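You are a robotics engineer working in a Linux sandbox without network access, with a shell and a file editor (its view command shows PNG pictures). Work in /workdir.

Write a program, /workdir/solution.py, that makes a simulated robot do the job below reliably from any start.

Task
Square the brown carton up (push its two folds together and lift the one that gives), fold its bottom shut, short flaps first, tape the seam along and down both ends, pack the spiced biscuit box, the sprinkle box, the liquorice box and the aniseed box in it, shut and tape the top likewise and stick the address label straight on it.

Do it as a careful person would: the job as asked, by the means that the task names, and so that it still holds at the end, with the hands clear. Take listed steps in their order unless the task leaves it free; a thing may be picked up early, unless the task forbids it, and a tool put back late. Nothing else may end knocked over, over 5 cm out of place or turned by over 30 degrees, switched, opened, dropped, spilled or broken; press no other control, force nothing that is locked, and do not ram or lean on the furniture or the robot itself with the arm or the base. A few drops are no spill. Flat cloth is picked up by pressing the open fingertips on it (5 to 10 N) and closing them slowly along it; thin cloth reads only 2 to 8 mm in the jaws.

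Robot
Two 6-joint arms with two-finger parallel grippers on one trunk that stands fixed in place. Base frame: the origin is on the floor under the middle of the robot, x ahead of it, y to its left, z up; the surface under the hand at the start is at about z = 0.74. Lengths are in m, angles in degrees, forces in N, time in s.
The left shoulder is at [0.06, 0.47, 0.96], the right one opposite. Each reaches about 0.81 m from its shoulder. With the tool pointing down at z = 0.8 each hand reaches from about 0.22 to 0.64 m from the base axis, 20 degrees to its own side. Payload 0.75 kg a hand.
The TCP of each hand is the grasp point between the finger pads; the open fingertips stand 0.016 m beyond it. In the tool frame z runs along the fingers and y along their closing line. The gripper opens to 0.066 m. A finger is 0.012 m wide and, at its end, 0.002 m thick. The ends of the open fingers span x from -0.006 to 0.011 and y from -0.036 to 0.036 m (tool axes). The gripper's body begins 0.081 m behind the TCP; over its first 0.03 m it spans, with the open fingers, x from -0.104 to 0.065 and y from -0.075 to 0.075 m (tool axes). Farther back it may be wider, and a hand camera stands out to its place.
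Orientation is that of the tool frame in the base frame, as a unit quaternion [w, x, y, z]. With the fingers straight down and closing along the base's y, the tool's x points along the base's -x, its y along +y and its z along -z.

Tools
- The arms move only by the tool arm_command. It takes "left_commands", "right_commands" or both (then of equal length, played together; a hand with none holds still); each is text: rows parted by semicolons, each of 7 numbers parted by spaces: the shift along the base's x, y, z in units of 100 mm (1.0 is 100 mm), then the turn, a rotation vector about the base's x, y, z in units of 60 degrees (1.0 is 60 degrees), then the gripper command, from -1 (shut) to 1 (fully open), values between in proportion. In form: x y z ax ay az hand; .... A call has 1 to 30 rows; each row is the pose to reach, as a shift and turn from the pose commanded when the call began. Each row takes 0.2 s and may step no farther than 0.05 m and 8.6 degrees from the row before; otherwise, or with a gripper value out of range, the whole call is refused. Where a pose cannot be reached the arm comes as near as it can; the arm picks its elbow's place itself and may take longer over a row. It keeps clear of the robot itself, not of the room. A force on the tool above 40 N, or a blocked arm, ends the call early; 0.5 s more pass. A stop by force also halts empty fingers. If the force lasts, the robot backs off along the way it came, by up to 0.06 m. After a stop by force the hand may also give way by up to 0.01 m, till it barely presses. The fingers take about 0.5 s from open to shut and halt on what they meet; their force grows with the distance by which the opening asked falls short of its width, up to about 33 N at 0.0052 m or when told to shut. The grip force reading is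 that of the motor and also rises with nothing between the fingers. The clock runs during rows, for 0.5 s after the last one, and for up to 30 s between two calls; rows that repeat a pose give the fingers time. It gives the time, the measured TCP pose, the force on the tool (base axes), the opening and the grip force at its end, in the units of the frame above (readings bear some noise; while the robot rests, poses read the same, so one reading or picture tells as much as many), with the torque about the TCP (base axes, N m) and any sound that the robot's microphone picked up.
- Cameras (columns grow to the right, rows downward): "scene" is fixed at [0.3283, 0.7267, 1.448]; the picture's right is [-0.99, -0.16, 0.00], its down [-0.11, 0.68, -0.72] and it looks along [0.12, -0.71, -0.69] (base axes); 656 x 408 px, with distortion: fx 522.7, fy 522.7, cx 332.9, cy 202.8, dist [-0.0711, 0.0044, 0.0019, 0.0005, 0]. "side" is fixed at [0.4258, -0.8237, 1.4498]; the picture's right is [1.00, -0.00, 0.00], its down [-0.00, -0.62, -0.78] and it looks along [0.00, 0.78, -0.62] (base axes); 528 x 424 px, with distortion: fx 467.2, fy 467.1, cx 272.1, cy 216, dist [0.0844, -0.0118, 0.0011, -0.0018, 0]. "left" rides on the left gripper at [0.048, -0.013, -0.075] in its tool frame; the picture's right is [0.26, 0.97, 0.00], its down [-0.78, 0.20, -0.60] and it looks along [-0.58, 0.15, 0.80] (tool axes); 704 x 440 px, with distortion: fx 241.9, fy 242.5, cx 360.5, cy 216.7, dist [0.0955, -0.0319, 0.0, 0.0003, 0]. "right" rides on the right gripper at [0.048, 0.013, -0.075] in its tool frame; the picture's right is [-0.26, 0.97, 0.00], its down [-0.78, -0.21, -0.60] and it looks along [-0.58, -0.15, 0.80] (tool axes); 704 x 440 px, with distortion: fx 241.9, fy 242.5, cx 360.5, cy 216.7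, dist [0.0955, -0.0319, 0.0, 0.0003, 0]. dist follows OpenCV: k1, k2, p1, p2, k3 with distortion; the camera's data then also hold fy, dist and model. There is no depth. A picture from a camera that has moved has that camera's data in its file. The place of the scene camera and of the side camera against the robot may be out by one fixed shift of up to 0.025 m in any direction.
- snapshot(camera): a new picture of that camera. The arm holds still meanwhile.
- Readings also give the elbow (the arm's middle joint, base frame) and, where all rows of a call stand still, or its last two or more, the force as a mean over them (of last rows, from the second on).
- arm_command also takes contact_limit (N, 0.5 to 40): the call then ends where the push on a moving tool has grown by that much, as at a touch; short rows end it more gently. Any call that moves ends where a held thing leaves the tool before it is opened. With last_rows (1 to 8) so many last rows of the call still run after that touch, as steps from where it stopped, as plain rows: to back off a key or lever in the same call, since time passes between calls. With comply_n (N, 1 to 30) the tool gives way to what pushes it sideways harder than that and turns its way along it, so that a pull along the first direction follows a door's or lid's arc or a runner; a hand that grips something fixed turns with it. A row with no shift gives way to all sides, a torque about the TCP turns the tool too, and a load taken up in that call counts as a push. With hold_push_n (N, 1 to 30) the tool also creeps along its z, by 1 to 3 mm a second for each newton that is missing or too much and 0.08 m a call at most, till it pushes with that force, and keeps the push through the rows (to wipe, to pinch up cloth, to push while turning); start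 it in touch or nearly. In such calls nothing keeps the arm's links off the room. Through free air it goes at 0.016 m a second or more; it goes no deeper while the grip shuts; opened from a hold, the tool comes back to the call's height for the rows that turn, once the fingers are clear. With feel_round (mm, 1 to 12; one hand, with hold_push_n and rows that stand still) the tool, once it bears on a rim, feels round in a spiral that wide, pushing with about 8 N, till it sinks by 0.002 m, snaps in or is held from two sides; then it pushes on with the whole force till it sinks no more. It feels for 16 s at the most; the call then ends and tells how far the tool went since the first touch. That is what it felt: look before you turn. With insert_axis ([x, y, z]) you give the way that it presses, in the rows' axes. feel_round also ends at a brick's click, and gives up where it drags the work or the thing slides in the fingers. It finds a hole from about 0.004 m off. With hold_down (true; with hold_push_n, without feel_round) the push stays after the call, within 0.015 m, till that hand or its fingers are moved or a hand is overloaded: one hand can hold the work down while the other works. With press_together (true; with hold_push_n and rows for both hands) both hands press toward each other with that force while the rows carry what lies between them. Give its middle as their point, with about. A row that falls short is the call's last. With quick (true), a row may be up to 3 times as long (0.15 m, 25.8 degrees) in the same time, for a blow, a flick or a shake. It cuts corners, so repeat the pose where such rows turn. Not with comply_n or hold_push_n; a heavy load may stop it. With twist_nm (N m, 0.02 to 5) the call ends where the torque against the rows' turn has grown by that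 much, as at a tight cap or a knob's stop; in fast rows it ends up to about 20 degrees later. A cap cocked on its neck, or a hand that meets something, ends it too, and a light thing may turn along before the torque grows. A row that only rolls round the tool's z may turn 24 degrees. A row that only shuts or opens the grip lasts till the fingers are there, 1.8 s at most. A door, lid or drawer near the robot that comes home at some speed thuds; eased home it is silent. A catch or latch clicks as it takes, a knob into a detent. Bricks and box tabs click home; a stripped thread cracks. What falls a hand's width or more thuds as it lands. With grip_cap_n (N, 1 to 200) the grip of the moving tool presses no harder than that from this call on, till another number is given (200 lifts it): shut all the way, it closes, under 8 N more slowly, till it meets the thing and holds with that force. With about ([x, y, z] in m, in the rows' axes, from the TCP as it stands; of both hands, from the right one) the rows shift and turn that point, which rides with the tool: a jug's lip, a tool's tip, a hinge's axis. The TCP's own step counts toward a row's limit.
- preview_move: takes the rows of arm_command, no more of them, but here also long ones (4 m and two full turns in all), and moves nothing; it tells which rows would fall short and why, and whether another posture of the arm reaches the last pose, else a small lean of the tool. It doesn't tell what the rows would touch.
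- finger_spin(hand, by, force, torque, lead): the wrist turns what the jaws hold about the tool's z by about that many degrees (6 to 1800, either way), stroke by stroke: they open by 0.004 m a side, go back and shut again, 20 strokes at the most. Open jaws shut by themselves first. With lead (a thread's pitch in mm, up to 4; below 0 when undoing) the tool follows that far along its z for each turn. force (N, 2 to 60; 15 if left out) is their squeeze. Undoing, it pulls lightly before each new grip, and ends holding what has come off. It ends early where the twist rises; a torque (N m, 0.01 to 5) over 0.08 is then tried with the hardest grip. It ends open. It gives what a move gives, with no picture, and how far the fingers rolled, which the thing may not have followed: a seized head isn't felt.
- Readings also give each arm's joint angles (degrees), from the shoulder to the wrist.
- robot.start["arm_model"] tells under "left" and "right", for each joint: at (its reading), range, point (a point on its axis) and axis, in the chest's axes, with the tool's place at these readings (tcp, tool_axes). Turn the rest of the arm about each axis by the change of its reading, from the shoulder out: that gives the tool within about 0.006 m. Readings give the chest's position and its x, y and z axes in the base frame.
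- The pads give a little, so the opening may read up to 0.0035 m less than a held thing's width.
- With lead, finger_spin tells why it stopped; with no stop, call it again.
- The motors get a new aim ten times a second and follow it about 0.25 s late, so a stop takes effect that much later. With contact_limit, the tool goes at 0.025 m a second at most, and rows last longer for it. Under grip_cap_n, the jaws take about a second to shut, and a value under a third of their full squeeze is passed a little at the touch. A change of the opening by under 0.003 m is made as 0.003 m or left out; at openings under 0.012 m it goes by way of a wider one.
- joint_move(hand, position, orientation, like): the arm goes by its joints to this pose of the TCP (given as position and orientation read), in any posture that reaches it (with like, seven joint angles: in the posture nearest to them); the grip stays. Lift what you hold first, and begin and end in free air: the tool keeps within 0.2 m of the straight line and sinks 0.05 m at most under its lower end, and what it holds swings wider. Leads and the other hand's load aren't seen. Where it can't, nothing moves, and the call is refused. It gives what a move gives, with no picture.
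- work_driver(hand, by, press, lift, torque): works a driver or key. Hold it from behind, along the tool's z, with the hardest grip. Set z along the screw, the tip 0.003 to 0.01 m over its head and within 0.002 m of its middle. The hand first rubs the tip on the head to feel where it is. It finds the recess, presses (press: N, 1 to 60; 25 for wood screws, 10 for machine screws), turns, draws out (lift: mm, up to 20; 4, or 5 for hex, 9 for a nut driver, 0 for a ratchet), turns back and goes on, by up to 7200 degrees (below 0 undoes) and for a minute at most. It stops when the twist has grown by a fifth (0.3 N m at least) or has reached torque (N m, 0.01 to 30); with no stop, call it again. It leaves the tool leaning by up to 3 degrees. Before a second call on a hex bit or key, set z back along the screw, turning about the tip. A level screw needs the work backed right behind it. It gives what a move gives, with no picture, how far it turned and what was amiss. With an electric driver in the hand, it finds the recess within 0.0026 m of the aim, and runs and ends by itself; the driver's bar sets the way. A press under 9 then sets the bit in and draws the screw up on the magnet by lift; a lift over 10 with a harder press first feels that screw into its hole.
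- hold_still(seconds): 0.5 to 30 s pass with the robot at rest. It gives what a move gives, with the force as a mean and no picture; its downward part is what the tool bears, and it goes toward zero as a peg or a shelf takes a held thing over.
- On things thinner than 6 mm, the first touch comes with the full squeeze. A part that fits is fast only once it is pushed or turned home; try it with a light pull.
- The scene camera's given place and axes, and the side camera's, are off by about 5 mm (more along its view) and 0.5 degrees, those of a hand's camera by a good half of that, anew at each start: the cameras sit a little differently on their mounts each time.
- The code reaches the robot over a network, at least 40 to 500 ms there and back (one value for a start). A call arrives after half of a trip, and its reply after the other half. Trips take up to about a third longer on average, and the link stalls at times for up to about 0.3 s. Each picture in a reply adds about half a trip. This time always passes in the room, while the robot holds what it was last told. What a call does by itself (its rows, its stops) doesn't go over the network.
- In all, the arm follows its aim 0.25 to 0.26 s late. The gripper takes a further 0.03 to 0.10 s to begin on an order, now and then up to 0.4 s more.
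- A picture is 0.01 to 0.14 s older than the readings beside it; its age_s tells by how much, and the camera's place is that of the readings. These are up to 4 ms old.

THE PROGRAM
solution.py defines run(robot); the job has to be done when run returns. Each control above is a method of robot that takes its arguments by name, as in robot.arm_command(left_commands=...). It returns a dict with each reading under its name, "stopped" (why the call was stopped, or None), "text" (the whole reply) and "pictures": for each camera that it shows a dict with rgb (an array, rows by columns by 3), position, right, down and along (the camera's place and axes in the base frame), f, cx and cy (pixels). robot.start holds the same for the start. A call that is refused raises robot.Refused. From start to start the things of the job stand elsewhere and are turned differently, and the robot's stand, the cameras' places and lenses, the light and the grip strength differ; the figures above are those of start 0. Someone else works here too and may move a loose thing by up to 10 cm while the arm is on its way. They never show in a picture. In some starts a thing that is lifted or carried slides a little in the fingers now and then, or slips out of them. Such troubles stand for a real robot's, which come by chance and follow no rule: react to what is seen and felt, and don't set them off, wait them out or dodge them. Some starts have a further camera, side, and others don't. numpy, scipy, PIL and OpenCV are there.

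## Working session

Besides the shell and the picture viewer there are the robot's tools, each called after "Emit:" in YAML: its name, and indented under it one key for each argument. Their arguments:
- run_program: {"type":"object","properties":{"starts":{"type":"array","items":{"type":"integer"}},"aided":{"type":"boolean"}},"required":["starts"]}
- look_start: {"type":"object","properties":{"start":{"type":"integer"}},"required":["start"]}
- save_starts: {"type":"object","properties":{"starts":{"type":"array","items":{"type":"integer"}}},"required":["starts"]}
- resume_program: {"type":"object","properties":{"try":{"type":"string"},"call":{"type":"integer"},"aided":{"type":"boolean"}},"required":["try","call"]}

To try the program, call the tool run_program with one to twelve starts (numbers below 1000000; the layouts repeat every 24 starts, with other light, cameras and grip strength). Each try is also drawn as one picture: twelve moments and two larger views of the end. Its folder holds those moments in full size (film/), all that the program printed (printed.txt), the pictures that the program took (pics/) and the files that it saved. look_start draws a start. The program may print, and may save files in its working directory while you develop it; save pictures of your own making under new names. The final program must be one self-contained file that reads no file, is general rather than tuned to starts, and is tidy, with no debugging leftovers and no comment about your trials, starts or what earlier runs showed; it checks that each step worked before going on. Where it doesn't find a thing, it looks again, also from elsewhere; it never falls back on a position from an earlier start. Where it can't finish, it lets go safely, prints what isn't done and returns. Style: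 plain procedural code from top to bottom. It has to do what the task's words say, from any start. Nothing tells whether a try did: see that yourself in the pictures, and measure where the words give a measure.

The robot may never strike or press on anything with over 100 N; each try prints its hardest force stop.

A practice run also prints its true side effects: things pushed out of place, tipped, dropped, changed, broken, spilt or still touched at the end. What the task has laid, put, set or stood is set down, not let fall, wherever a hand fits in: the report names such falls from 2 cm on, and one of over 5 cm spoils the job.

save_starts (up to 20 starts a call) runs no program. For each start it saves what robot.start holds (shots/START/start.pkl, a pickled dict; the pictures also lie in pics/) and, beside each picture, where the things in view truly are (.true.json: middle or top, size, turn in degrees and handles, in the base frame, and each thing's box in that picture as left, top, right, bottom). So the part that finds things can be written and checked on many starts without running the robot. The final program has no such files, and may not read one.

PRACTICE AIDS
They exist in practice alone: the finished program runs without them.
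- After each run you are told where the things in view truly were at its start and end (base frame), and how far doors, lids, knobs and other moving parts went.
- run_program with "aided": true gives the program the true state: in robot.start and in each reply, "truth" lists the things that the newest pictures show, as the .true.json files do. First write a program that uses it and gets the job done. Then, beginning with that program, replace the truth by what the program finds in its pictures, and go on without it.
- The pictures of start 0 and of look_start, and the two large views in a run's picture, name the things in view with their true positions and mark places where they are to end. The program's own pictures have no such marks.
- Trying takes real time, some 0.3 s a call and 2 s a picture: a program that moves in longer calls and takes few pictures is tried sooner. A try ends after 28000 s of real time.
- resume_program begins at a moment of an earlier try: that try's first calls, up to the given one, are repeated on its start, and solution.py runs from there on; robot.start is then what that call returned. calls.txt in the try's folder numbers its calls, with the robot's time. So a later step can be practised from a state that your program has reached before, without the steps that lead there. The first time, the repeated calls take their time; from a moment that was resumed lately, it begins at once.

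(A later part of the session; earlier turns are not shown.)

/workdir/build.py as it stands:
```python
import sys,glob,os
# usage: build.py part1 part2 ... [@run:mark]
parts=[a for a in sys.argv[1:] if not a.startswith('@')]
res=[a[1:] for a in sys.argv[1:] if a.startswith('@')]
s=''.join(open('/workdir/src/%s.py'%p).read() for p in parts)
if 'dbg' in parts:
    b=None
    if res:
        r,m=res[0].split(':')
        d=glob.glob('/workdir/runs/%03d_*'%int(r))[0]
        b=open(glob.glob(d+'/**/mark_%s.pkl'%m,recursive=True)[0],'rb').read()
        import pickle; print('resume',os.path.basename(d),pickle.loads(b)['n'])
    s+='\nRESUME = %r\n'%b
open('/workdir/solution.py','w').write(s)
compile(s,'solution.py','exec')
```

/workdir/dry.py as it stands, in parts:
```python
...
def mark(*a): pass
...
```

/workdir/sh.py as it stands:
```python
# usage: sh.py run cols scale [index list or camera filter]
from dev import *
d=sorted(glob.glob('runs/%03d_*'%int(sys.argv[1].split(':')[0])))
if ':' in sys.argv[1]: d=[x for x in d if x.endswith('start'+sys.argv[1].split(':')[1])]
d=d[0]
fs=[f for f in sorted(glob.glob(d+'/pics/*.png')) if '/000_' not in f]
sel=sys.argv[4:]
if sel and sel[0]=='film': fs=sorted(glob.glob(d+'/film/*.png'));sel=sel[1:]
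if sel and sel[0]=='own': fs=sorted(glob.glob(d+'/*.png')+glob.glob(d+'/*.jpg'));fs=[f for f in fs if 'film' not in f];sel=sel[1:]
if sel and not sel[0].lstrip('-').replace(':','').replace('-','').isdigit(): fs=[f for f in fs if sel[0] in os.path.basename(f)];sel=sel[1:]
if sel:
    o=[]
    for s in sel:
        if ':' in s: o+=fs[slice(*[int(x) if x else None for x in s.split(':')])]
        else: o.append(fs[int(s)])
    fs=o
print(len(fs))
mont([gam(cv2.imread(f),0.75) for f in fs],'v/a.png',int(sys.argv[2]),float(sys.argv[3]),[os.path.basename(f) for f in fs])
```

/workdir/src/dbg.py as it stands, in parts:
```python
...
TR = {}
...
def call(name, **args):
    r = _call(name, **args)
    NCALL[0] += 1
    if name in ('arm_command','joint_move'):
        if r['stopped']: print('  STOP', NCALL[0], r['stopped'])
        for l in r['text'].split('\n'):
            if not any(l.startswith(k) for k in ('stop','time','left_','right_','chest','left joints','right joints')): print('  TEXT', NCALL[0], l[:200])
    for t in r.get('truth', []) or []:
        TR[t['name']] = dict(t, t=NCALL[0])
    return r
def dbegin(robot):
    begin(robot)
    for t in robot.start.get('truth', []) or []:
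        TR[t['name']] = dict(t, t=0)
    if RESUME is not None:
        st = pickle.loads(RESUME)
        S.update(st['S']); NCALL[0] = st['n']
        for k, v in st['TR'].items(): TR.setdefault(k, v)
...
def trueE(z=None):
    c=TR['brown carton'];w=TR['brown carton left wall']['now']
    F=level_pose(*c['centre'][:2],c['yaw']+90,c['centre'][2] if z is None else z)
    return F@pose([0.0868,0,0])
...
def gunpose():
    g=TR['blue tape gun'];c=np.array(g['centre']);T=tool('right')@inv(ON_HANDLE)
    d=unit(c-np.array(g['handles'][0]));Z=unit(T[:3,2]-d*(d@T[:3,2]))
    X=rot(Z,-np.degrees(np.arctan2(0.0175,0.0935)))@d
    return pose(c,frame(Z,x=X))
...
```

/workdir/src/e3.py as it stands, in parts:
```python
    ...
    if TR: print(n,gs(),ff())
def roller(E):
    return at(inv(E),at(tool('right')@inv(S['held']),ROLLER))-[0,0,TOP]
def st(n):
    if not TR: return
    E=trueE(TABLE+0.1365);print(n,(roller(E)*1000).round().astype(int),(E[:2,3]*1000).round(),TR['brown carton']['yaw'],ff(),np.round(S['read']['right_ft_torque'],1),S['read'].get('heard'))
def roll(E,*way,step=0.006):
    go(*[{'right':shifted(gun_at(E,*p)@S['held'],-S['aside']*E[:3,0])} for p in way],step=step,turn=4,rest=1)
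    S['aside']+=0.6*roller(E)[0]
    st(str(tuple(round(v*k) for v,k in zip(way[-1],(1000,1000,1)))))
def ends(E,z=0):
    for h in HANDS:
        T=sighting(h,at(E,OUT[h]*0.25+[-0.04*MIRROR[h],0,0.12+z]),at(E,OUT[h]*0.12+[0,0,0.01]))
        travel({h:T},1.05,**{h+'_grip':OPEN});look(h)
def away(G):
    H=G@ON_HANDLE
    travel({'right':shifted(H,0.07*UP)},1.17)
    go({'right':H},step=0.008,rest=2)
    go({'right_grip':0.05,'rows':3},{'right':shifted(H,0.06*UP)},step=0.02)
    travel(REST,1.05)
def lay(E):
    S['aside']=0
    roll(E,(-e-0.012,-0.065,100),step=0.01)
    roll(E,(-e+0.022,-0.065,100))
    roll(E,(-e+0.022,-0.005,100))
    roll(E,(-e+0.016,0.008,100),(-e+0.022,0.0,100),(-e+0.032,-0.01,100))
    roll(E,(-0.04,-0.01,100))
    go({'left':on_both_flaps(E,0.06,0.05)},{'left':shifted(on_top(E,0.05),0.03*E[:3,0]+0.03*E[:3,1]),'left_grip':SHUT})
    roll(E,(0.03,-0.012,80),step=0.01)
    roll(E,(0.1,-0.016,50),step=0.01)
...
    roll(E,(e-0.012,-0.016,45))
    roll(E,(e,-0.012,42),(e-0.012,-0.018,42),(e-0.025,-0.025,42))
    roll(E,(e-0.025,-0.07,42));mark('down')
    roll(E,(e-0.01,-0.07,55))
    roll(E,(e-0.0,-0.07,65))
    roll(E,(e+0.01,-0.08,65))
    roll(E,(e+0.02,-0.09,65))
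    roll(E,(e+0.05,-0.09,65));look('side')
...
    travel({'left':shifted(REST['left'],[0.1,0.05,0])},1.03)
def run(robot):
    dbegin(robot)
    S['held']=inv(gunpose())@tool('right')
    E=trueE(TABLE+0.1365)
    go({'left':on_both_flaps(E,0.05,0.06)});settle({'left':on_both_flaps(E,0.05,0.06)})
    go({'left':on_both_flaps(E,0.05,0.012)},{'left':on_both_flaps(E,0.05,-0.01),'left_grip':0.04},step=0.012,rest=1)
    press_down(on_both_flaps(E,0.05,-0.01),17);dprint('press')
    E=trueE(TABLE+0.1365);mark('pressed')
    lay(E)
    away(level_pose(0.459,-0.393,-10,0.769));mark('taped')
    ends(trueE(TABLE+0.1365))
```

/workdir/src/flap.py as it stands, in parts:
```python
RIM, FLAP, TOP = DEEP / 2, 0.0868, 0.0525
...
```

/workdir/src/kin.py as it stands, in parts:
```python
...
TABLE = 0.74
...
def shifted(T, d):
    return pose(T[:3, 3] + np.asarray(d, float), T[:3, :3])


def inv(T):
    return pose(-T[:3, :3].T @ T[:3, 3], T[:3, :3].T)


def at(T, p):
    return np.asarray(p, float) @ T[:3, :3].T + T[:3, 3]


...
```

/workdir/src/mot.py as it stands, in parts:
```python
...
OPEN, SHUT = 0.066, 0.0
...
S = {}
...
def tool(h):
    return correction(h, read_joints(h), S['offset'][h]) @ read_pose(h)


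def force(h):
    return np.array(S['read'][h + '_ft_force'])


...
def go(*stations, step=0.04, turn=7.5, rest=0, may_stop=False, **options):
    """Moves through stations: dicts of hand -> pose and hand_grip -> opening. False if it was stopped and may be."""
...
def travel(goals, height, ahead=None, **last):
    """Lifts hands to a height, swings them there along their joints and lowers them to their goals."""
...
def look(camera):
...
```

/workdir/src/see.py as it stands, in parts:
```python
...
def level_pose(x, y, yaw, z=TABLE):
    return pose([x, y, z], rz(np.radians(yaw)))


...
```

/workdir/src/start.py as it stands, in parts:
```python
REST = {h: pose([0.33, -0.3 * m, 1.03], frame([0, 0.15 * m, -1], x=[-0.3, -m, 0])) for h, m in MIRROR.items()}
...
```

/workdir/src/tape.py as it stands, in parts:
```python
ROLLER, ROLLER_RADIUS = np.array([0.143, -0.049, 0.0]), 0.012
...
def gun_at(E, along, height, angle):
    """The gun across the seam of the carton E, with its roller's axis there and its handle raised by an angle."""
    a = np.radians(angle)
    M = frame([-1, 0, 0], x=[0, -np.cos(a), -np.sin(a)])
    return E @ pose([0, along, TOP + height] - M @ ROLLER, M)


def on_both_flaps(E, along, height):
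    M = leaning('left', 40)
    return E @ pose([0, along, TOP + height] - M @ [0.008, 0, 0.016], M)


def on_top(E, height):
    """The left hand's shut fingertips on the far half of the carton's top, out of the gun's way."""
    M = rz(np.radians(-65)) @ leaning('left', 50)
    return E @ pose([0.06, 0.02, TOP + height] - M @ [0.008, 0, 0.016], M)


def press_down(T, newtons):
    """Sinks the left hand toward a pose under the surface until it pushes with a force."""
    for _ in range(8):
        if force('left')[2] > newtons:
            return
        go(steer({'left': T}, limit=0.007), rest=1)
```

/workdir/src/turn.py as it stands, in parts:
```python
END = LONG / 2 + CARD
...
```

View /workdir/v/a.png

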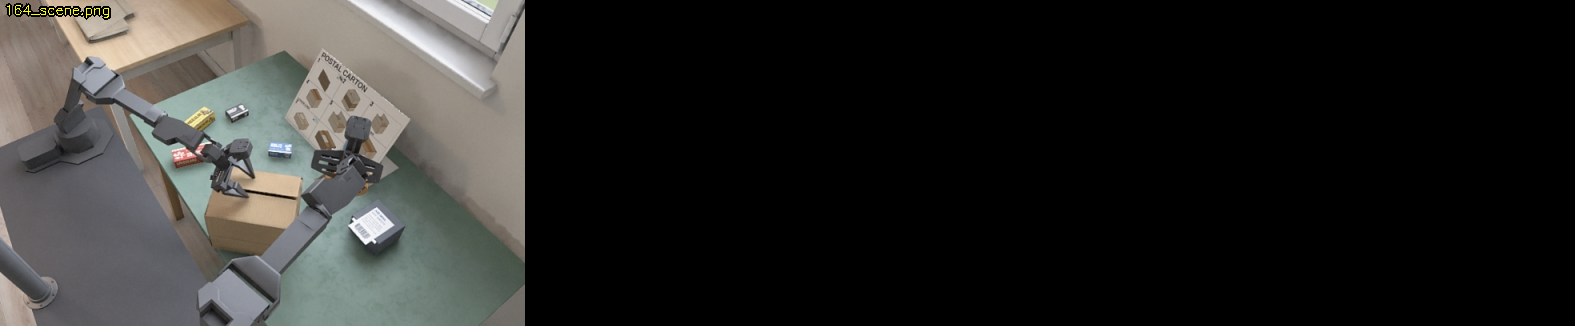

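```bash
cd /workdir; python3 - <<'EOF'
s=open('src/e3.py').read()
a=s.index('def roll(');b=s.index('def ends')
s=s[:a]+'''def roll(E,along,height,angle,step=0.006):
    """Moves the roller's aim by these amounts and steers it on to the seam."""
    aim=roller(E,S['aim']['right'])+[-0.6*roller(E)[0],along,height]
    go({'right':shifted(gun_at(E,*aim[1:],angle)@S['held'],aim[0]*E[:3,0])},step=step,turn=4,rest=1)
    st(str((aim*1000).round().astype(int)))
    return roller(E)[1:]
'''+s[b:]
s=s.replace("def roller(E):\n    return at(inv(E),at(tool('right')@","def roller(E,T=None):\n    return at(inv(E),at((tool('right') if T is None else T)@")
a=s.index('def lay(');b=s.index('def run')
s=s[:a]+'''def lay(E):
    go({'right':gun_at(E,-e-0.015,-0.06,100)@S['held']},step=0.01,rest=1)
    for _ in range(2):
        y,z=roll(E,*(np.array([-e-0.015,-0.06])-roller(E)[1:]),100)
    y,z=roll(E,-e+0.022-y,0,100)
    y,z=roll(E,0,-0.015-z,100)
    wall=y
    for _ in range(10):
        y,z=roll(E,0,0.005,100)
        if y>wall+0.008 or z>0.008: break
    else: raise RuntimeError('corner')
    y,z=roll(E,0.006,-0.016,100)
    y,z=roll(E,0.015,-0.006,100)
    y,z=roll(E,-0.04-y,0,100)
    go({'left':on_both_flaps(E,0.06,0.05)},{'left':shifted(on_top(E,0.05),0.03*E[:3,0]+0.03*E[:3,1]),'left_grip':SHUT})
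    y,z=roll(E,0.03-y,0,80,0.01)
    y,z=roll(E,0.095-y,-0.005,48,0.01)
    go({'left':on_top(E,0.02)},{'left':on_top(E,-0.015),'step':0.008},rest=1);press_down(on_top(E,-0.015),20);st('held');mark('end')
    y,z=roll(E,END-0.01-y,0,43)
    for _ in range(10):
        y,z=roll(E,0.005,0,43)
        if z<0.005: break
    else: raise RuntimeError('corner')
    y,z=roll(E,-0.012,-0.004,43)
    y,z=roll(E,-0.012,-0.004,43)
    y,z=roll(E,0,-0.065-z,43);mark('down')
    roll(E,0.012,0,55)
    roll(E,0.01,0,65)
    for _ in range(4): roll(E,0.012,-0.006,65)
    look('side')
    go({'left':shifted(on_top(E,0.05),0.03*E[:3,0]+0.03*E[:3,1])})
    travel({'left':shifted(REST['left'],[0.1,0.05,0])},1.03)
def run(robot):
    dbegin(robot)
    E=trueE(TABLE+0.1365)
    lay(E)
    away(level_pose(0.459,-0.393,-10,0.769));mark('taped')
    ends(trueE(TABLE+0.1365))
'''
open('src/e3.py','w').write(s)
EOF
python3 build.py kin cam mot see dbg start sq stand flap turn tape e3 @69:pressed
```

```text
resume 069_start18 131
```

Emit:
resume_program:
  try: "069_start18"
  call: 131
  aided: true

```text
start 18: the program crashed; ended at 347 s after 31 calls; force stops 0; side effects: parcel back bottom is still touched; parcel gun is still touched; picture: runs/070_start18/film.png
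truly, at the start (base frame, m): brown carton middle [0.45, 0.035, 0.742], turned -90.0 degrees; spiced biscuit box middle [0.371, 0.256, 0.76], turned 163.0 degrees; brown carton inside top [0.405, 0.035, 0.828], turned -90.0 degrees; sprinkle box middle [0.468, 0.392, 0.76], turned 17.0 degrees; liquorice box middle [0.609, 0.355, 0.755], turned 0.0 degrees; aniseed box middle [0.637, 0.107, 0.756], turned -41.0 degrees; address label middle [0.665, -0.32, 0.815], turned -90.0 degrees; brown carton front bottom flap middle [0.356, 0.035, 0.742], turned to 0.0 degrees (shut 90.0, open 0.0); brown carton back bottom flap middle [0.356, -0.135, 0.752], turned to 0.0 degrees (shut 90.0, open 0.0); brown carton left bottom flap middle [0.36, 0.07, 0.749], turned to 0.0 degrees (shut 90.0, open 0.0); brown carton right bottom flap middle [0.36, -0.17, 0.745], turned to -0.0 degrees (shut 90.0, open 0.0); brown carton back wall middle [0.45, -0.135, 0.752], turned to 178.0 degrees (shut 90.0, open 0.0); brown carton left wall middle [0.45, 0.07, 0.749], turned to 2.0 degrees (shut 90.0, open 0.0); brown carton right wall middle [0.45, -0.17, 0.745], turned to 2.0 degrees (shut 90.0, open 0.0); brown carton left top flap middle [0.54, 0.07, 0.749], turned to 0.0 degrees (shut 90.0, open 0.0); brown carton front top flap middle [0.544, 0.035, 0.742], turned to 0.0 degrees (shut 90.0, open 0.0)
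truly, at the end (base frame, m): brown carton middle [0.322, -0.153, 0.876], turned -44.0 degrees; spiced biscuit box middle [0.371, 0.256, 0.76], turned 163.0 degrees; brown carton inside top [0.381, -0.09, 0.921], turned -44.0 degrees; sprinkle box middle [0.468, 0.392, 0.76], turned 17.0 degrees; liquorice box middle [0.609, 0.355, 0.755], turned 0.0 degrees; aniseed box middle [0.639, 0.107, 0.756], turned -42.0 degrees; address label middle [0.665, -0.32, 0.815], turned -90.0 degrees; brown carton back bottom flap middle [0.412, -0.058, 0.927], turned to 90.3 degrees (shut 90.0, open 0.0); blue tape gun middle [0.278, -0.004, 1.075], turned -42.0 degrees; brown carton back wall middle [0.442, -0.027, 0.876], turned to 90.2 degrees (shut 90.0, open 0.0); brown carton left bottom flap middle [0.325, -0.036, 0.923], turned to 90.1 degrees (shut 90.0, open 0.0); brown carton front bottom flap middle [0.351, -0.121, 0.927], turned to 90.4 degrees (shut 90.0, open 0.0); brown carton right bottom flap middle [0.439, -0.144, 0.923], turned to 90.5 degrees (shut 90.0, open 0.0); brown carton left wall middle [0.294, -0.006, 0.876], turned to 89.8 degrees (shut 90.0, open 0.0); brown carton right wall middle [0.47, -0.174, 0.876], turned to 89.8 degrees (shut 90.0, open 0.0); brown carton back top flap middle [0.441, -0.027, 0.783], turned to 0.5 degrees (shut 90.0, open 0.0)
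truly, parts that move: brown carton front bottom flap turns from 90 (shut) to 0 (open) degrees: 0 at the start, 0 to 90.4 on the way, 90.4 at the end; brown carton back bottom flap turns from 90 (shut) to 0 (open) degrees: 0 at the start, 0 to 90.3 on the way, 90.3 at the end; brown carton left bottom flap turns from 90 (shut) to 0 (open) degrees: 0 at the start, 0 to 90.1 on the way, 90.1 at the end; brown carton right bottom flap turns from 90 (shut) to 0 (open) degrees: -0 at the start, -0 to 90.5 on the way, 90.5 at the end; brown carton back wall turns from 90 (shut) to 0 (open) degrees: 178 at the start, 89.8 to 178 on the way, 90.2 at the end; brown carton left wall turns from 90 (shut) to 0 (open) degrees: 2 at the start, 2 to 90.2 on the way, 89.8 at the end; brown carton right wall turns from 90 (shut) to 0 (open) degrees: 2 at the start, 2 to 90.2 on the way, 89.8 at the end; brown carton left top flap turns from 90 (shut) to 0 (open) degrees: 0 at the start, 0 to 0 on the way, -0 at the end
-0.   0.1] rip
[  2 -92  -7] [   5 -126    6] [386. -96.] -44.0 F[-2  0 20][11 -3  8] [-0.3 -0.4  0.1] None
  TEXT 143 heard: rip, snap, rip
[-1 -6 -7] [1 2 6] [386. -96.] -44.0 F[-2  0 19][0 2 3] [0.3 0.1 0. ] rip, snap, rip
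[-2 22 -7] [ 5 12  8] [383. -90.] -44.0 F[-7  4  0][-1 -4  4] [ 0.2 -0.1  0.1] None
  TEXT 146 heard: rip, rip
[ -6  99 -12] [-5 84 -3] [382. -90.] -44.0 F[-5  3  0][ 0 -9  1] [-0.4 -0.4  0. ] rip, rip
held [-5 85 -3] [382. -90.] -44.0 F[ 5 -5 26][ 1 -2  2] [-0.5 -0.4  0. ] None
MARK end 152 t=328
  TEXT 153 heard: rip
[ -4 121 -12] [ -3 105  -4] [382. -90.] -44.0 F[ 4 -4 25][ 1 -9  1] [-0.5 -0.4  0.1] rip
  TEXT 154 heard: rip
[ -3 126 -12] [ -3 110  -4] [382. -90.] -44.0 F[ 4 -4 26][  1 -10   1] [-0.4 -0.4  0.1] rip
  TEXT 155 heard: rip
[ -2 114 -16] [ -2 106  -4] [382. -90.] -44.0 F[ 5 -4 26][-2 10  7] [-0.7 -0.5 -0. ] rip
[ -2 102 -20] [-1 93 -6] [382. -90.] -44.0 F[ 4 -4 26][-1  9  8] [-0.9 -0.5 -0. ] None
  TEXT 157 heard: rip
[ -2 102 -79] [ 12  80 -26] [383. -90.] -44.0 F[ 3 -3 26][-3  3 24] [-2.9 -2.1 -0.3] rip
MARK down 157 t=338
[-11 114 -79] [ 12  84 -20] [383. -90.] -44.0 F[ 3 -3 26][-1  6 26] [-2.6 -2.4  0. ] None
[-20 124 -79] [ 12  86 -13] [382. -90.] -44.0 F[ 3 -3 26][ 1  4 30] [-2.4 -2.6  0. ] None
[-27 136 -85] [ 11  90 -16] [379. -94.] -44.0 F[ 3 -2 26][ 2 -2 33] [-2.7 -2.6  0.3] None
[-32 148 -91] [ 11  90 -18] [377. -95.] -44.0 F[ 2 -2 27][  3 -10  33] [-3.3 -2.9  0.2] None
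  STOP 162 stopped in row 4 (right hand): the arm was blocked; the commanded pose is now the measured one
Traceback (most recent call last):
  File "solution.py", line 1003, in run
    lay(E)
    ~~~^^^
  File "solution.py", line 996, in lay
    for _ in range(4): roll(E,0.012,-0.006,65)
                       ~~~~^^^^^^^^^^^^^^^^^^^
  File "solution.py", line 955, in roll
    go({'right':shifted(gun_at(E,*aim[1:],angle)@S['held'],aim[0]*E[:3,0])},step=step,turn=4,rest=1)
    ~~^^^^^^^^^^^^^^^^^^^^^^^^^^^^^^^^^^^^^^^^^^^^^^^^^^^^^^^^^^^^^^^^^^^^^^^^^^^^^^^^^^^^^^^^^^^^^^
  File "solution.py", line 299, in go
    raise RuntimeError('a move was cut short: %s' % (S['read']['stopped'] or 'out of reach'))
RuntimeError: a move was cut short: stopped in row 4 (right hand): the arm was blocked; the commanded pose is now the measured one
```

```bash
cd /workdir; head -n 22 runs/070*/printed.txt; python3 sh.py 70 3 0.7 -3:
```

```text
[   3 -151  -55] [  -3 -151  -61] [386. -96.] -44.0 F[-1  0 19][-6 -4 -7] [ 0.1 -0.1  0. ] None
[   5 -151  -54] [  -1 -151  -59] [386. -96.] -44.0 F[-2 -1 19][-8 -2 -7] [ 0.1 -0.   0. ] None
[   5 -113  -54] [  -2 -135  -63] [386. -96.] -44.0 F[-2  0 21][11 -1 -3] [-0.4 -0.4  0.2] None
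  TEXT 136 heard: rip
[   7 -113   -5] [  -2 -134  -17] [386. -96.] -44.0 F[-2  0 20][ 0 -4 -8] [-0.3 -0.6  0.1] rip
[   8 -113    0] [  -1 -134  -13] [386. -96.] -44.0 F[-2 -1 20][-2 -4 -9] [-0.3 -0.6  0.2] None
[   8 -113    5] [   0 -134   -7] [386. -96.] -44.0 F[-1  0 20][-2 -5 -8] [-0.4 -0.6  0.1] None
[   8 -113   10] [   2 -131    2] [386. -96.] -44.0 F[-1  0 19][-3 -5 -6] [-0.3 -0.3  0.1] None
[   7 -113   15] [   2 -124    7] [386. -96.] -44.0 F[-1  0 20][-2 -3 -6] [-0.1 -0.3  0.1] None
  TEXT 141 heard: rip
[   6 -107   -1] [   7 -126    5] [386. -96.] -44.0 F[ 0  0 19][ 9 -1  6] [-0.3 -0.   0.1] rip
[  2 -92  -7] [   5 -126    6] [386. -96.] -44.0 F[-2  0 20][11 -3  8] [-0.3 -0.4  0.1] None
  TEXT 143 heard: rip, snap, rip
[-1 -6 -7] [1 2 6] [386. -96.] -44.0 F[-2  0 19][0 2 3] [0.3 0.1 0. ] rip, snap, rip
[-2 22 -7] [ 5 12  8] [383. -90.] -44.0 F[-7  4  0][-1 -4  4] [ 0.2 -0.1  0.1] None
  TEXT 146 heard: rip, rip
[ -6  99 -12] [-5 84 -3] [382. -90.] -44.0 F[-5  3  0][ 0 -9  1] [-0.4 -0.4  0. ] rip, rip
held [-5 85 -3] [382. -90.] -44.0 F[ 5 -5 26][ 1 -2  2] [-0.5 -0.4  0. ] None
MARK end 152 t=328
  TEXT 153 heard: rip
[ -4 121 -12] [ -3 105  -4] [382. -90.] -44.0 F[ 4 -4 25][ 1 -9  1] [-0.5 -0.4  0.1] rip
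  TEXT 154 heard: rip
0Traceback (most recent call last):
  File "/workdir/sh.py", line 18, in <module>
    mont([gam(cv2.imread(f),0.75) for f in fs],'v/a.png',int(sys.argv[2]),float(sys.argv[3]),[os.path.basename(f) for f in fs])
    ~~~~^^^^^^^^^^^^^^^^^^^^^^^^^^^^^^^^^^^^^^^^^^^^^^^^^^^^^^^^^^^^^^^^^^^^^^^^^^^^^^^^^^^^^^^^^^^^^^^^^^^^^^^^^^^^^^^^^^^^^^^
  File "/workdir/mont.py", line 11, in mont
    h=max(i.shape[0] for i in ims);w=max(i.shape[1] for i in ims)
ValueError: max() iterable argument is empty
```

View /workdir/v/a.png

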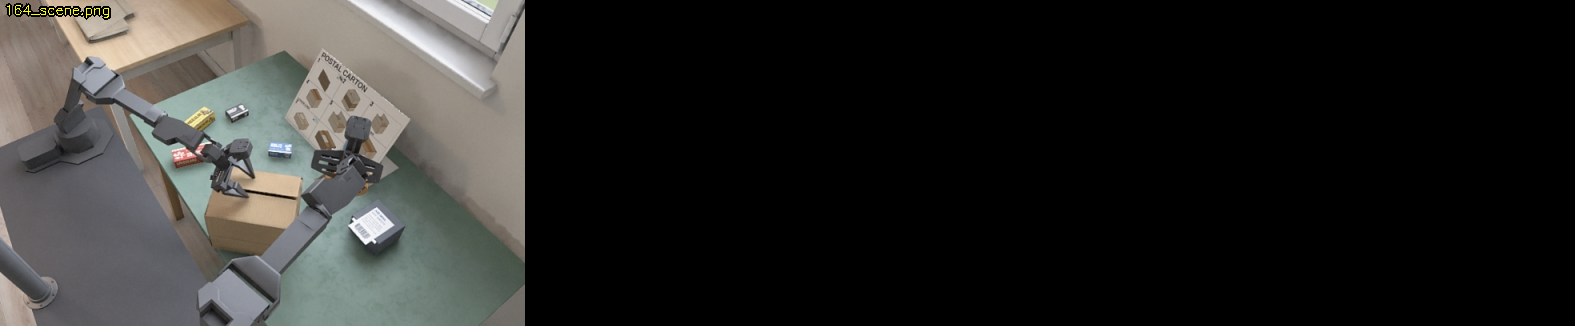

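```bash
cd /workdir; python3 - <<'EOF'
s=open('src/e3.py').read()
a=s.index('def st(');b=s.index('def roll(')
s=s[:a]+'''def st(n):
    if not TR: return
    E=trueE(TABLE+0.1365);G=gunpose();mm=lambda v:' '.join('%.0f'%x for x in np.array(v)*1000)
    print(n,'| rd',mm(roller(S['E'])),'| tr',mm(at(inv(E),at(G,ROLLER))-[0,0,TOP]),'|',mm(at(inv(S['E']),E[:3,3])[:2]),'| F%.0f'%force('right')[2],'M%.1f'%(np.array(S['read']['right_ft_torque'])@E[:3,0]),S['read'].get('heard') or '')
'''+s[b:]
s=s.replace("st(str((aim*1000).round().astype(int)))","st(' '.join('%.0f'%x for x in aim*1000))")
a=s.index('    wall=y');b=s.index("    y,z=roll(E,-0.04-y")
s=s[:a]+'''    y,z=roll(E,-0.004,0.015,100)
    y,z=roll(E,0,0.012,100)
    y,z=roll(E,0.008,0,100)
    y,z=roll(E,0,-0.022,100)
    y,z=roll(E,0.015,-0.003,100)
'''+s[b:]
s=s.replace("y,z=roll(E,0.095-y,-0.005,48,0.01)","y,z=roll(E,0.095-y,0,48,0.01)").replace("    y,z=roll(E,END-0.01-y,0,43)\n","    y,top=roll(E,END-0.015-y,0,43)\n").replace("if z<0.005: break","if z<top-0.004: break")
s=s.replace("    lay(E)\n","    S['E']=E;lay(E)\n")
open('src/e3.py','w').write(s)
s=open('src/dbg.py').read()
s=s.replace("('stop','time',","('stop','heard','time',")
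open('src/dbg.py','w').write(s)
EOF
python3 build.py kin cam mot see dbg start sq stand flap turn tape e3 @69:pressed
```

```text
resume 069_start18 131
```

Emit:
resume_program:
  try: "069_start18"
  call: 131
  aided: true

```text
start 18: the program ran to its end; ended at 384 s after 46 calls; force stops 0; side effects: none; picture: runs/071_start18/film.png
truly, at the start (base frame, m): brown carton middle [0.45, 0.035, 0.742], turned -90.0 degrees; spiced biscuit box middle [0.371, 0.256, 0.76], turned 163.0 degrees; brown carton inside top [0.405, 0.035, 0.828], turned -90.0 degrees; sprinkle box middle [0.468, 0.392, 0.76], turned 17.0 degrees; liquorice box middle [0.609, 0.355, 0.755], turned 0.0 degrees; aniseed box middle [0.637, 0.107, 0.756], turned -41.0 degrees; address label middle [0.665, -0.32, 0.815], turned -90.0 degrees; brown carton front bottom flap middle [0.356, 0.035, 0.742], turned to 0.0 degrees (shut 90.0, open 0.0); brown carton back bottom flap middle [0.356, -0.135, 0.752], turned to 0.0 degrees (shut 90.0, open 0.0); brown carton left bottom flap middle [0.36, 0.07, 0.749], turned to 0.0 degrees (shut 90.0, open 0.0); brown carton right bottom flap middle [0.36, -0.17, 0.745], turned to -0.0 degrees (shut 90.0, open 0.0); brown carton back wall middle [0.45, -0.135, 0.752], turned to 178.0 degrees (shut 90.0, open 0.0); brown carton left wall middle [0.45, 0.07, 0.749], turned to 2.0 degrees (shut 90.0, open 0.0); brown carton right wall middle [0.45, -0.17, 0.745], turned to 2.0 degrees (shut 90.0, open 0.0); brown carton left top flap middle [0.54, 0.07, 0.749], turned to 0.0 degrees (shut 90.0, open 0.0); brown carton front top flap middle [0.544, 0.035, 0.742], turned to 0.0 degrees (shut 90.0, open 0.0)
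truly, at the end (base frame, m): brown carton middle [0.323, -0.153, 0.876], turned -44.0 degrees; spiced biscuit box middle [0.371, 0.256, 0.76], turned 163.0 degrees; brown carton inside top [0.383, -0.091, 0.921], turned -44.0 degrees; sprinkle box middle [0.468, 0.392, 0.76], turned 17.0 degrees; liquorice box middle [0.609, 0.355, 0.755], turned 0.0 degrees; aniseed box middle [0.639, 0.107, 0.756], turned -42.0 degrees; address label middle [0.665, -0.32, 0.815], turned -90.0 degrees; brown carton left wall middle [0.296, -0.006, 0.876], turned to 89.8 degrees (shut 90.0, open 0.0); brown carton right wall middle [0.471, -0.176, 0.876], turned to 89.8 degrees (shut 90.0, open 0.0); brown carton right bottom flap middle [0.44, -0.146, 0.923], turned to 90.0 degrees (shut 90.0, open 0.0); brown carton left bottom flap middle [0.327, -0.036, 0.923], turned to 90.0 degrees (shut 90.0, open 0.0); brown carton front bottom flap middle [0.353, -0.122, 0.927], turned to 90.2 degrees (shut 90.0, open 0.0); brown carton left top flap middle [0.296, -0.006, 0.787], turned to -0.0 degrees (shut 90.0, open 0.0); brown carton right top flap middle [0.471, -0.176, 0.787], turned to 0.0 degrees (shut 90.0, open 0.0); brown carton back bottom flap middle [0.414, -0.06, 0.927], turned to 90.3 degrees (shut 90.0, open 0.0); brown carton back wall middle [0.444, -0.029, 0.876], turned to 90.2 degrees (shut 90.0, open 0.0)
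truly, parts that move: brown carton front bottom flap turns from 90 (shut) to 0 (open) degrees: 0 at the start, 0 to 90.3 on the way, 90.2 at the end; brown carton back bottom flap turns from 90 (shut) to 0 (open) degrees: 0 at the start, 0 to 90.3 on the way, 90.3 at the end; brown carton left bottom flap turns from 90 (shut) to 0 (open) degrees: 0 at the start, 0 to 90 on the way, 90 at the end; brown carton right bottom flap turns from 90 (shut) to 0 (open) degrees: -0 at the start, -0 to 90 on the way, 90 at the end; brown carton back wall turns from 90 (shut) to 0 (open) degrees: 178 at the start, 90.2 to 178 on the way, 90.2 at the end; brown carton left wall turns from 90 (shut) to 0 (open) degrees: 2 at the start, 2 to 89.8 on the way, 89.8 at the end; brown carton right wall turns from 90 (shut) to 0 (open) degrees: 2 at the start, 2 to 89.8 on the way, 89.8 at the end; brown carton left top flap turns from 90 (shut) to 0 (open) degrees: 0 at the start, 0 to 0 on the way, -0 at the end
2 -151 -57 | rd -3 -150 -63 | tr -3 -148 -63 | -0 0 | F-6 M-0.0 
4 -151 -54 | rd -2 -150 -59 | tr -3 -150 -60 | -0 0 | F-7 M-0.0 
5 -115 -54 | rd -3 -136 -64 | tr -3 -136 -64 | -0 0 | F-3 M-0.6 
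6 -115 -5 | rd -1 -134 -17 | tr -2 -137 -19 | -0 0 | F-9 M-0.7 rip
7 -119 10 | rd 1 -130 3 | tr 1 -132 2 | -0 0 | F-7 M-0.1 
6 -119 22 | rd 1 -124 17 | tr 0 -126 16 | -0 0 | F-8 M-0.0 
6 -111 22 | rd 1 -111 13 | tr 1 -113 12 | -0 0 | F0 M0.1 
5 -111 -0 | rd 8 -108 10 | tr 5 -107 9 | -0 0 | F8 M0.5 rip
0 -96 -3 | rd 5 -98 9 | tr 3 -95 10 | -0 0 | F7 M0.5 rip
-3 -37 -3 | rd 3 -40 9 | tr -1 -37 10 | -0 0 | F7 M0.5 rip, rip
-4 32 -3 | rd 3 25 10 | tr -7 22 10 | 2 6 | F4 M0.1 rip, rip
-6 102 -3 | rd -6 96 4 | tr -19 83 11 | 2 6 | F-2 M-0.4 rip
held | rd -6 97 3 | tr -18 85 11 | 2 6 | F0 M-0.4 
MARK end 150 t=327
-3 115 -3 | rd -2 107 3 | tr -15 97 11 | 2 6 | F0 M-0.6 rip
-2 120 -3 | rd -1 112 3 | tr -14 100 12 | 2 6 | F1 M-0.6 rip
-1 125 -3 | rd 0 117 3 | tr -12 106 12 | 2 6 | F0 M-0.6 
-1 130 -3 | rd -0 121 3 | tr -14 109 12 | 2 6 | F-1 M-0.5 
-1 135 -3 | rd -2 135 -0 | tr -13 131 2 | 2 6 | F-3 M0.4 
0 140 -3 | rd -3 142 -10 | tr -12 139 -8 | 2 6 | F-8 M0.3 
2 128 -7 | rd -4 138 -23 | tr -13 133 -20 | 2 6 | F-2 M0.4 
4 116 -11 | rd -3 135 -28 | tr -11 134 -28 | 2 6 | F-3 M0.6 
6 116 -48 | rd -2 134 -61 | tr -9 134 -62 | 2 6 | F-3 M0.8 
MARK down 159 t=340
7 128 -48 | rd 3 139 -59 | tr -5 139 -58 | 2 6 | F-2 M0.2 snap
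6 138 -48 | rd 2 149 -57 | tr -6 149 -56 | 2 6 | F-1 M0.2 
5 150 -54 | rd -1 152 -60 | tr -8 153 -59 | 2 6 | F-6 M0.2 
5 162 -60 | rd -0 163 -66 | tr -6 165 -66 | 2 6 | F-5 M0.2 
6 174 -66 | rd 0 174 -71 | tr -6 173 -71 | 2 6 | F-5 M0.3 
5 186 -72 | rd 3 188 -77 | tr -4 188 -77 | 2 6 | F-3 M0.2 
MARK taped 173 t=375
```

```bash
cd /workdir; head -n 8 runs/071*/printed.txt; python3 sh.py 71 3 0.7 -3:
```

```text
2 -151 -57 | rd -3 -150 -63 | tr -3 -148 -63 | -0 0 | F-6 M-0.0 
4 -151 -54 | rd -2 -150 -59 | tr -3 -150 -60 | -0 0 | F-7 M-0.0 
5 -115 -54 | rd -3 -136 -64 | tr -3 -136 -64 | -0 0 | F-3 M-0.6 
6 -115 -5 | rd -1 -134 -17 | tr -2 -137 -19 | -0 0 | F-9 M-0.7 rip
7 -119 10 | rd 1 -130 3 | tr 1 -132 2 | -0 0 | F-7 M-0.1 
6 -119 22 | rd 1 -124 17 | tr 0 -126 16 | -0 0 | F-8 M-0.0 
6 -111 22 | rd 1 -111 13 | tr 1 -113 12 | -0 0 | F0 M0.1 
5 -111 -0 | rd 8 -108 10 | tr 5 -107 9 | -0 0 | F8 M0.5 rip
3
```

View /workdir/v/a.png

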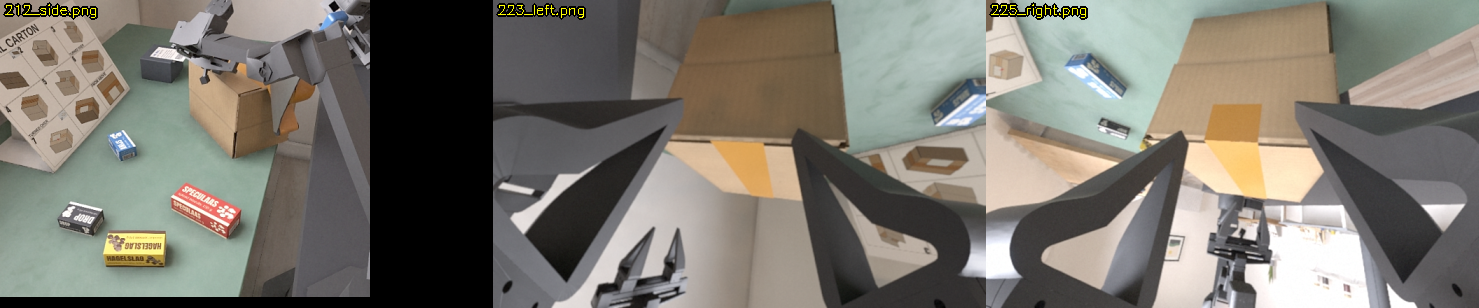

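```bash
cd /workdir; python3 - <<'EOF'
s=open('src/e3.py').read()
s=s[:s.index('def run')]+'''def run(robot):
    dbegin(robot)
    E=S['E'];S['held']=inv(gunpose())@tool('right')
    A=25
    y,z=roll(E,0,0.006,A)
    y,top=roll(E,END-0.015-y,0,A)
    for _ in range(10):
        y,z=roll(E,0.005,0,A)
        if z<top-0.004: break
    else: raise RuntimeError('corner')
    y,z=roll(E,-0.012,-0.002,A)
    y,z=roll(E,-0.010,-0.002,A)
    y,z=roll(E,0,-0.04-z,A)
    y,z=roll(E,-0.006,-0.065-z,A);mark('down');look('side')
    roll(E,0.008,0,40)
    roll(E,0.006,0,50)
    roll(E,0.006,0,58)
    roll(E,0.03,0,58)
    go({'left':shifted(on_top(E,0.05),0.03*E[:3,0]+0.03*E[:3,1])})
    travel({'left':shifted(REST['left'],[0.1,0.05,0])},1.03)
    away(level_pose(0.459,-0.393,-10,0.769));mark('taped')
    ends(trueE(TABLE+0.1365))
'''
open('src/e3.py','w').write(s)
EOF
python3 build.py kin cam mot see dbg start sq stand flap turn tape e3 @71:end
```

```text
resume 071_start18 150
```

Emit:
resume_program:
  try: "071_start18"
  call: 150
  aided: true

```text
start 18: the program ran to its end; ended at 386 s after 26 calls; force stops 0; side effects: none; picture: runs/072_start18/film.png
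truly, at the start (base frame, m): brown carton middle [0.45, 0.035, 0.742], turned -90.0 degrees; spiced biscuit box middle [0.371, 0.256, 0.76], turned 163.0 degrees; brown carton inside top [0.405, 0.035, 0.828], turned -90.0 degrees; sprinkle box middle [0.468, 0.392, 0.76], turned 17.0 degrees; liquorice box middle [0.609, 0.355, 0.755], turned 0.0 degrees; aniseed box middle [0.637, 0.107, 0.756], turned -41.0 degrees; address label middle [0.665, -0.32, 0.815], turned -90.0 degrees; brown carton front bottom flap middle [0.356, 0.035, 0.742], turned to 0.0 degrees (shut 90.0, open 0.0); brown carton back bottom flap middle [0.356, -0.135, 0.752], turned to 0.0 degrees (shut 90.0, open 0.0); brown carton left bottom flap middle [0.36, 0.07, 0.749], turned to 0.0 degrees (shut 90.0, open 0.0); brown carton right bottom flap middle [0.36, -0.17, 0.745], turned to -0.0 degrees (shut 90.0, open 0.0); brown carton back wall middle [0.45, -0.135, 0.752], turned to 178.0 degrees (shut 90.0, open 0.0); brown carton left wall middle [0.45, 0.07, 0.749], turned to 2.0 degrees (shut 90.0, open 0.0); brown carton right wall middle [0.45, -0.17, 0.745], turned to 2.0 degrees (shut 90.0, open 0.0); brown carton left top flap middle [0.54, 0.07, 0.749], turned to 0.0 degrees (shut 90.0, open 0.0); brown carton front top flap middle [0.544, 0.035, 0.742], turned to 0.0 degrees (shut 90.0, open 0.0)
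truly, at the end (base frame, m): brown carton middle [0.323, -0.153, 0.876], turned -44.0 degrees; spiced biscuit box middle [0.371, 0.256, 0.76], turned 163.0 degrees; brown carton inside top [0.383, -0.091, 0.921], turned -44.0 degrees; sprinkle box middle [0.468, 0.392, 0.76], turned 17.0 degrees; liquorice box middle [0.609, 0.355, 0.755], turned 0.0 degrees; aniseed box middle [0.639, 0.107, 0.756], turned -42.0 degrees; address label middle [0.665, -0.32, 0.815], turned -90.0 degrees; brown carton right wall middle [0.471, -0.176, 0.876], turned to 89.8 degrees (shut 90.0, open 0.0); brown carton left wall middle [0.296, -0.006, 0.876], turned to 89.8 degrees (shut 90.0, open 0.0); brown carton right bottom flap middle [0.44, -0.146, 0.923], turned to 90.0 degrees (shut 90.0, open 0.0); brown carton left bottom flap middle [0.327, -0.036, 0.923], turned to 90.0 degrees (shut 90.0, open 0.0); brown carton front bottom flap middle [0.353, -0.123, 0.927], turned to 90.2 degrees (shut 90.0, open 0.0); brown carton back bottom flap middle [0.414, -0.06, 0.927], turned to 90.3 degrees (shut 90.0, open 0.0); brown carton left top flap middle [0.296, -0.006, 0.787], turned to -0.0 degrees (shut 90.0, open 0.0); brown carton right top flap middle [0.471, -0.176, 0.787], turned to 0.0 degrees (shut 90.0, open 0.0); brown carton back wall middle [0.444, -0.029, 0.876], turned to 90.2 degrees (shut 90.0, open 0.0)
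truly, parts that move: brown carton front bottom flap turns from 90 (shut) to 0 (open) degrees: 0 at the start, 0 to 90.3 on the way, 90.2 at the end; brown carton back bottom flap turns from 90 (shut) to 0 (open) degrees: 0 at the start, 0 to 90.3 on the way, 90.3 at the end; brown carton left bottom flap turns from 90 (shut) to 0 (open) degrees: 0 at the start, 0 to 90 on the way, 90 at the end; brown carton right bottom flap turns from 90 (shut) to 0 (open) degrees: -0 at the start, -0 to 90 on the way, 90 at the end; brown carton back wall turns from 90 (shut) to 0 (open) degrees: 178 at the start, 90.2 to 178 on the way, 90.2 at the end; brown carton left wall turns from 90 (shut) to 0 (open) degrees: 2 at the start, 2 to 89.8 on the way, 89.8 at the end; brown carton right wall turns from 90 (shut) to 0 (open) degrees: 2 at the start, 2 to 89.8 on the way, 89.8 at the end; brown carton left top flap turns from 90 (shut) to 0 (open) degrees: 0 at the start, 0 to 0 on the way, -0 at the end
-7 96 10 | rd -9 94 11 | tr -13 88 12 | 2 6 | F-1 M-0.2 rip
-2 111 10 | rd -3 107 11 | tr -6 102 11 | 2 6 | F-3 M-0.3 rip
0 116 10 | rd -2 112 10 | tr -6 106 12 | 2 6 | F-2 M-0.3 
1 121 10 | rd -1 116 11 | tr -4 110 12 | 2 6 | F-2 M-0.2 
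2 126 10 | rd -1 127 10 | tr -6 126 5 | 2 6 | F-2 M-0.0 
3 131 10 | rd 0 133 4 | tr -5 132 -1 | 2 6 | F-5 M0.3 
2 119 8 | rd -1 132 -10 | tr -5 134 -18 | 2 6 | F-4 M0.6 rip
3 109 6 | rd -3 129 -12 | tr -8 135 -25 | 2 6 | F-4 M0.7 rip
5 109 -22 | rd -3 128 -32 | tr -9 134 -46 | 2 6 | F-2 M0.8 rip
7 103 -55 | rd 1 126 -65 | tr -5 133 -79 | 2 6 | F-1 M0.9 
MARK down 160 t=343
6 111 -55 | rd 0 124 -67 | tr -6 135 -78 | 2 6 | F-3 M0.2 
6 117 -55 | rd 0 134 -65 | tr -4 148 -74 | 2 6 | F-2 M0.3 
6 123 -55 | rd 1 141 -61 | tr -2 154 -67 | 2 6 | F-1 M0.3 
5 153 -55 | rd 1 155 -60 | tr -2 168 -66 | 2 6 | F-6 M0.2 
MARK taped 172 t=377
```

```bash
cd /workdir; python3 sh.py 72 3 0.7 -3:
```

```text
3
```

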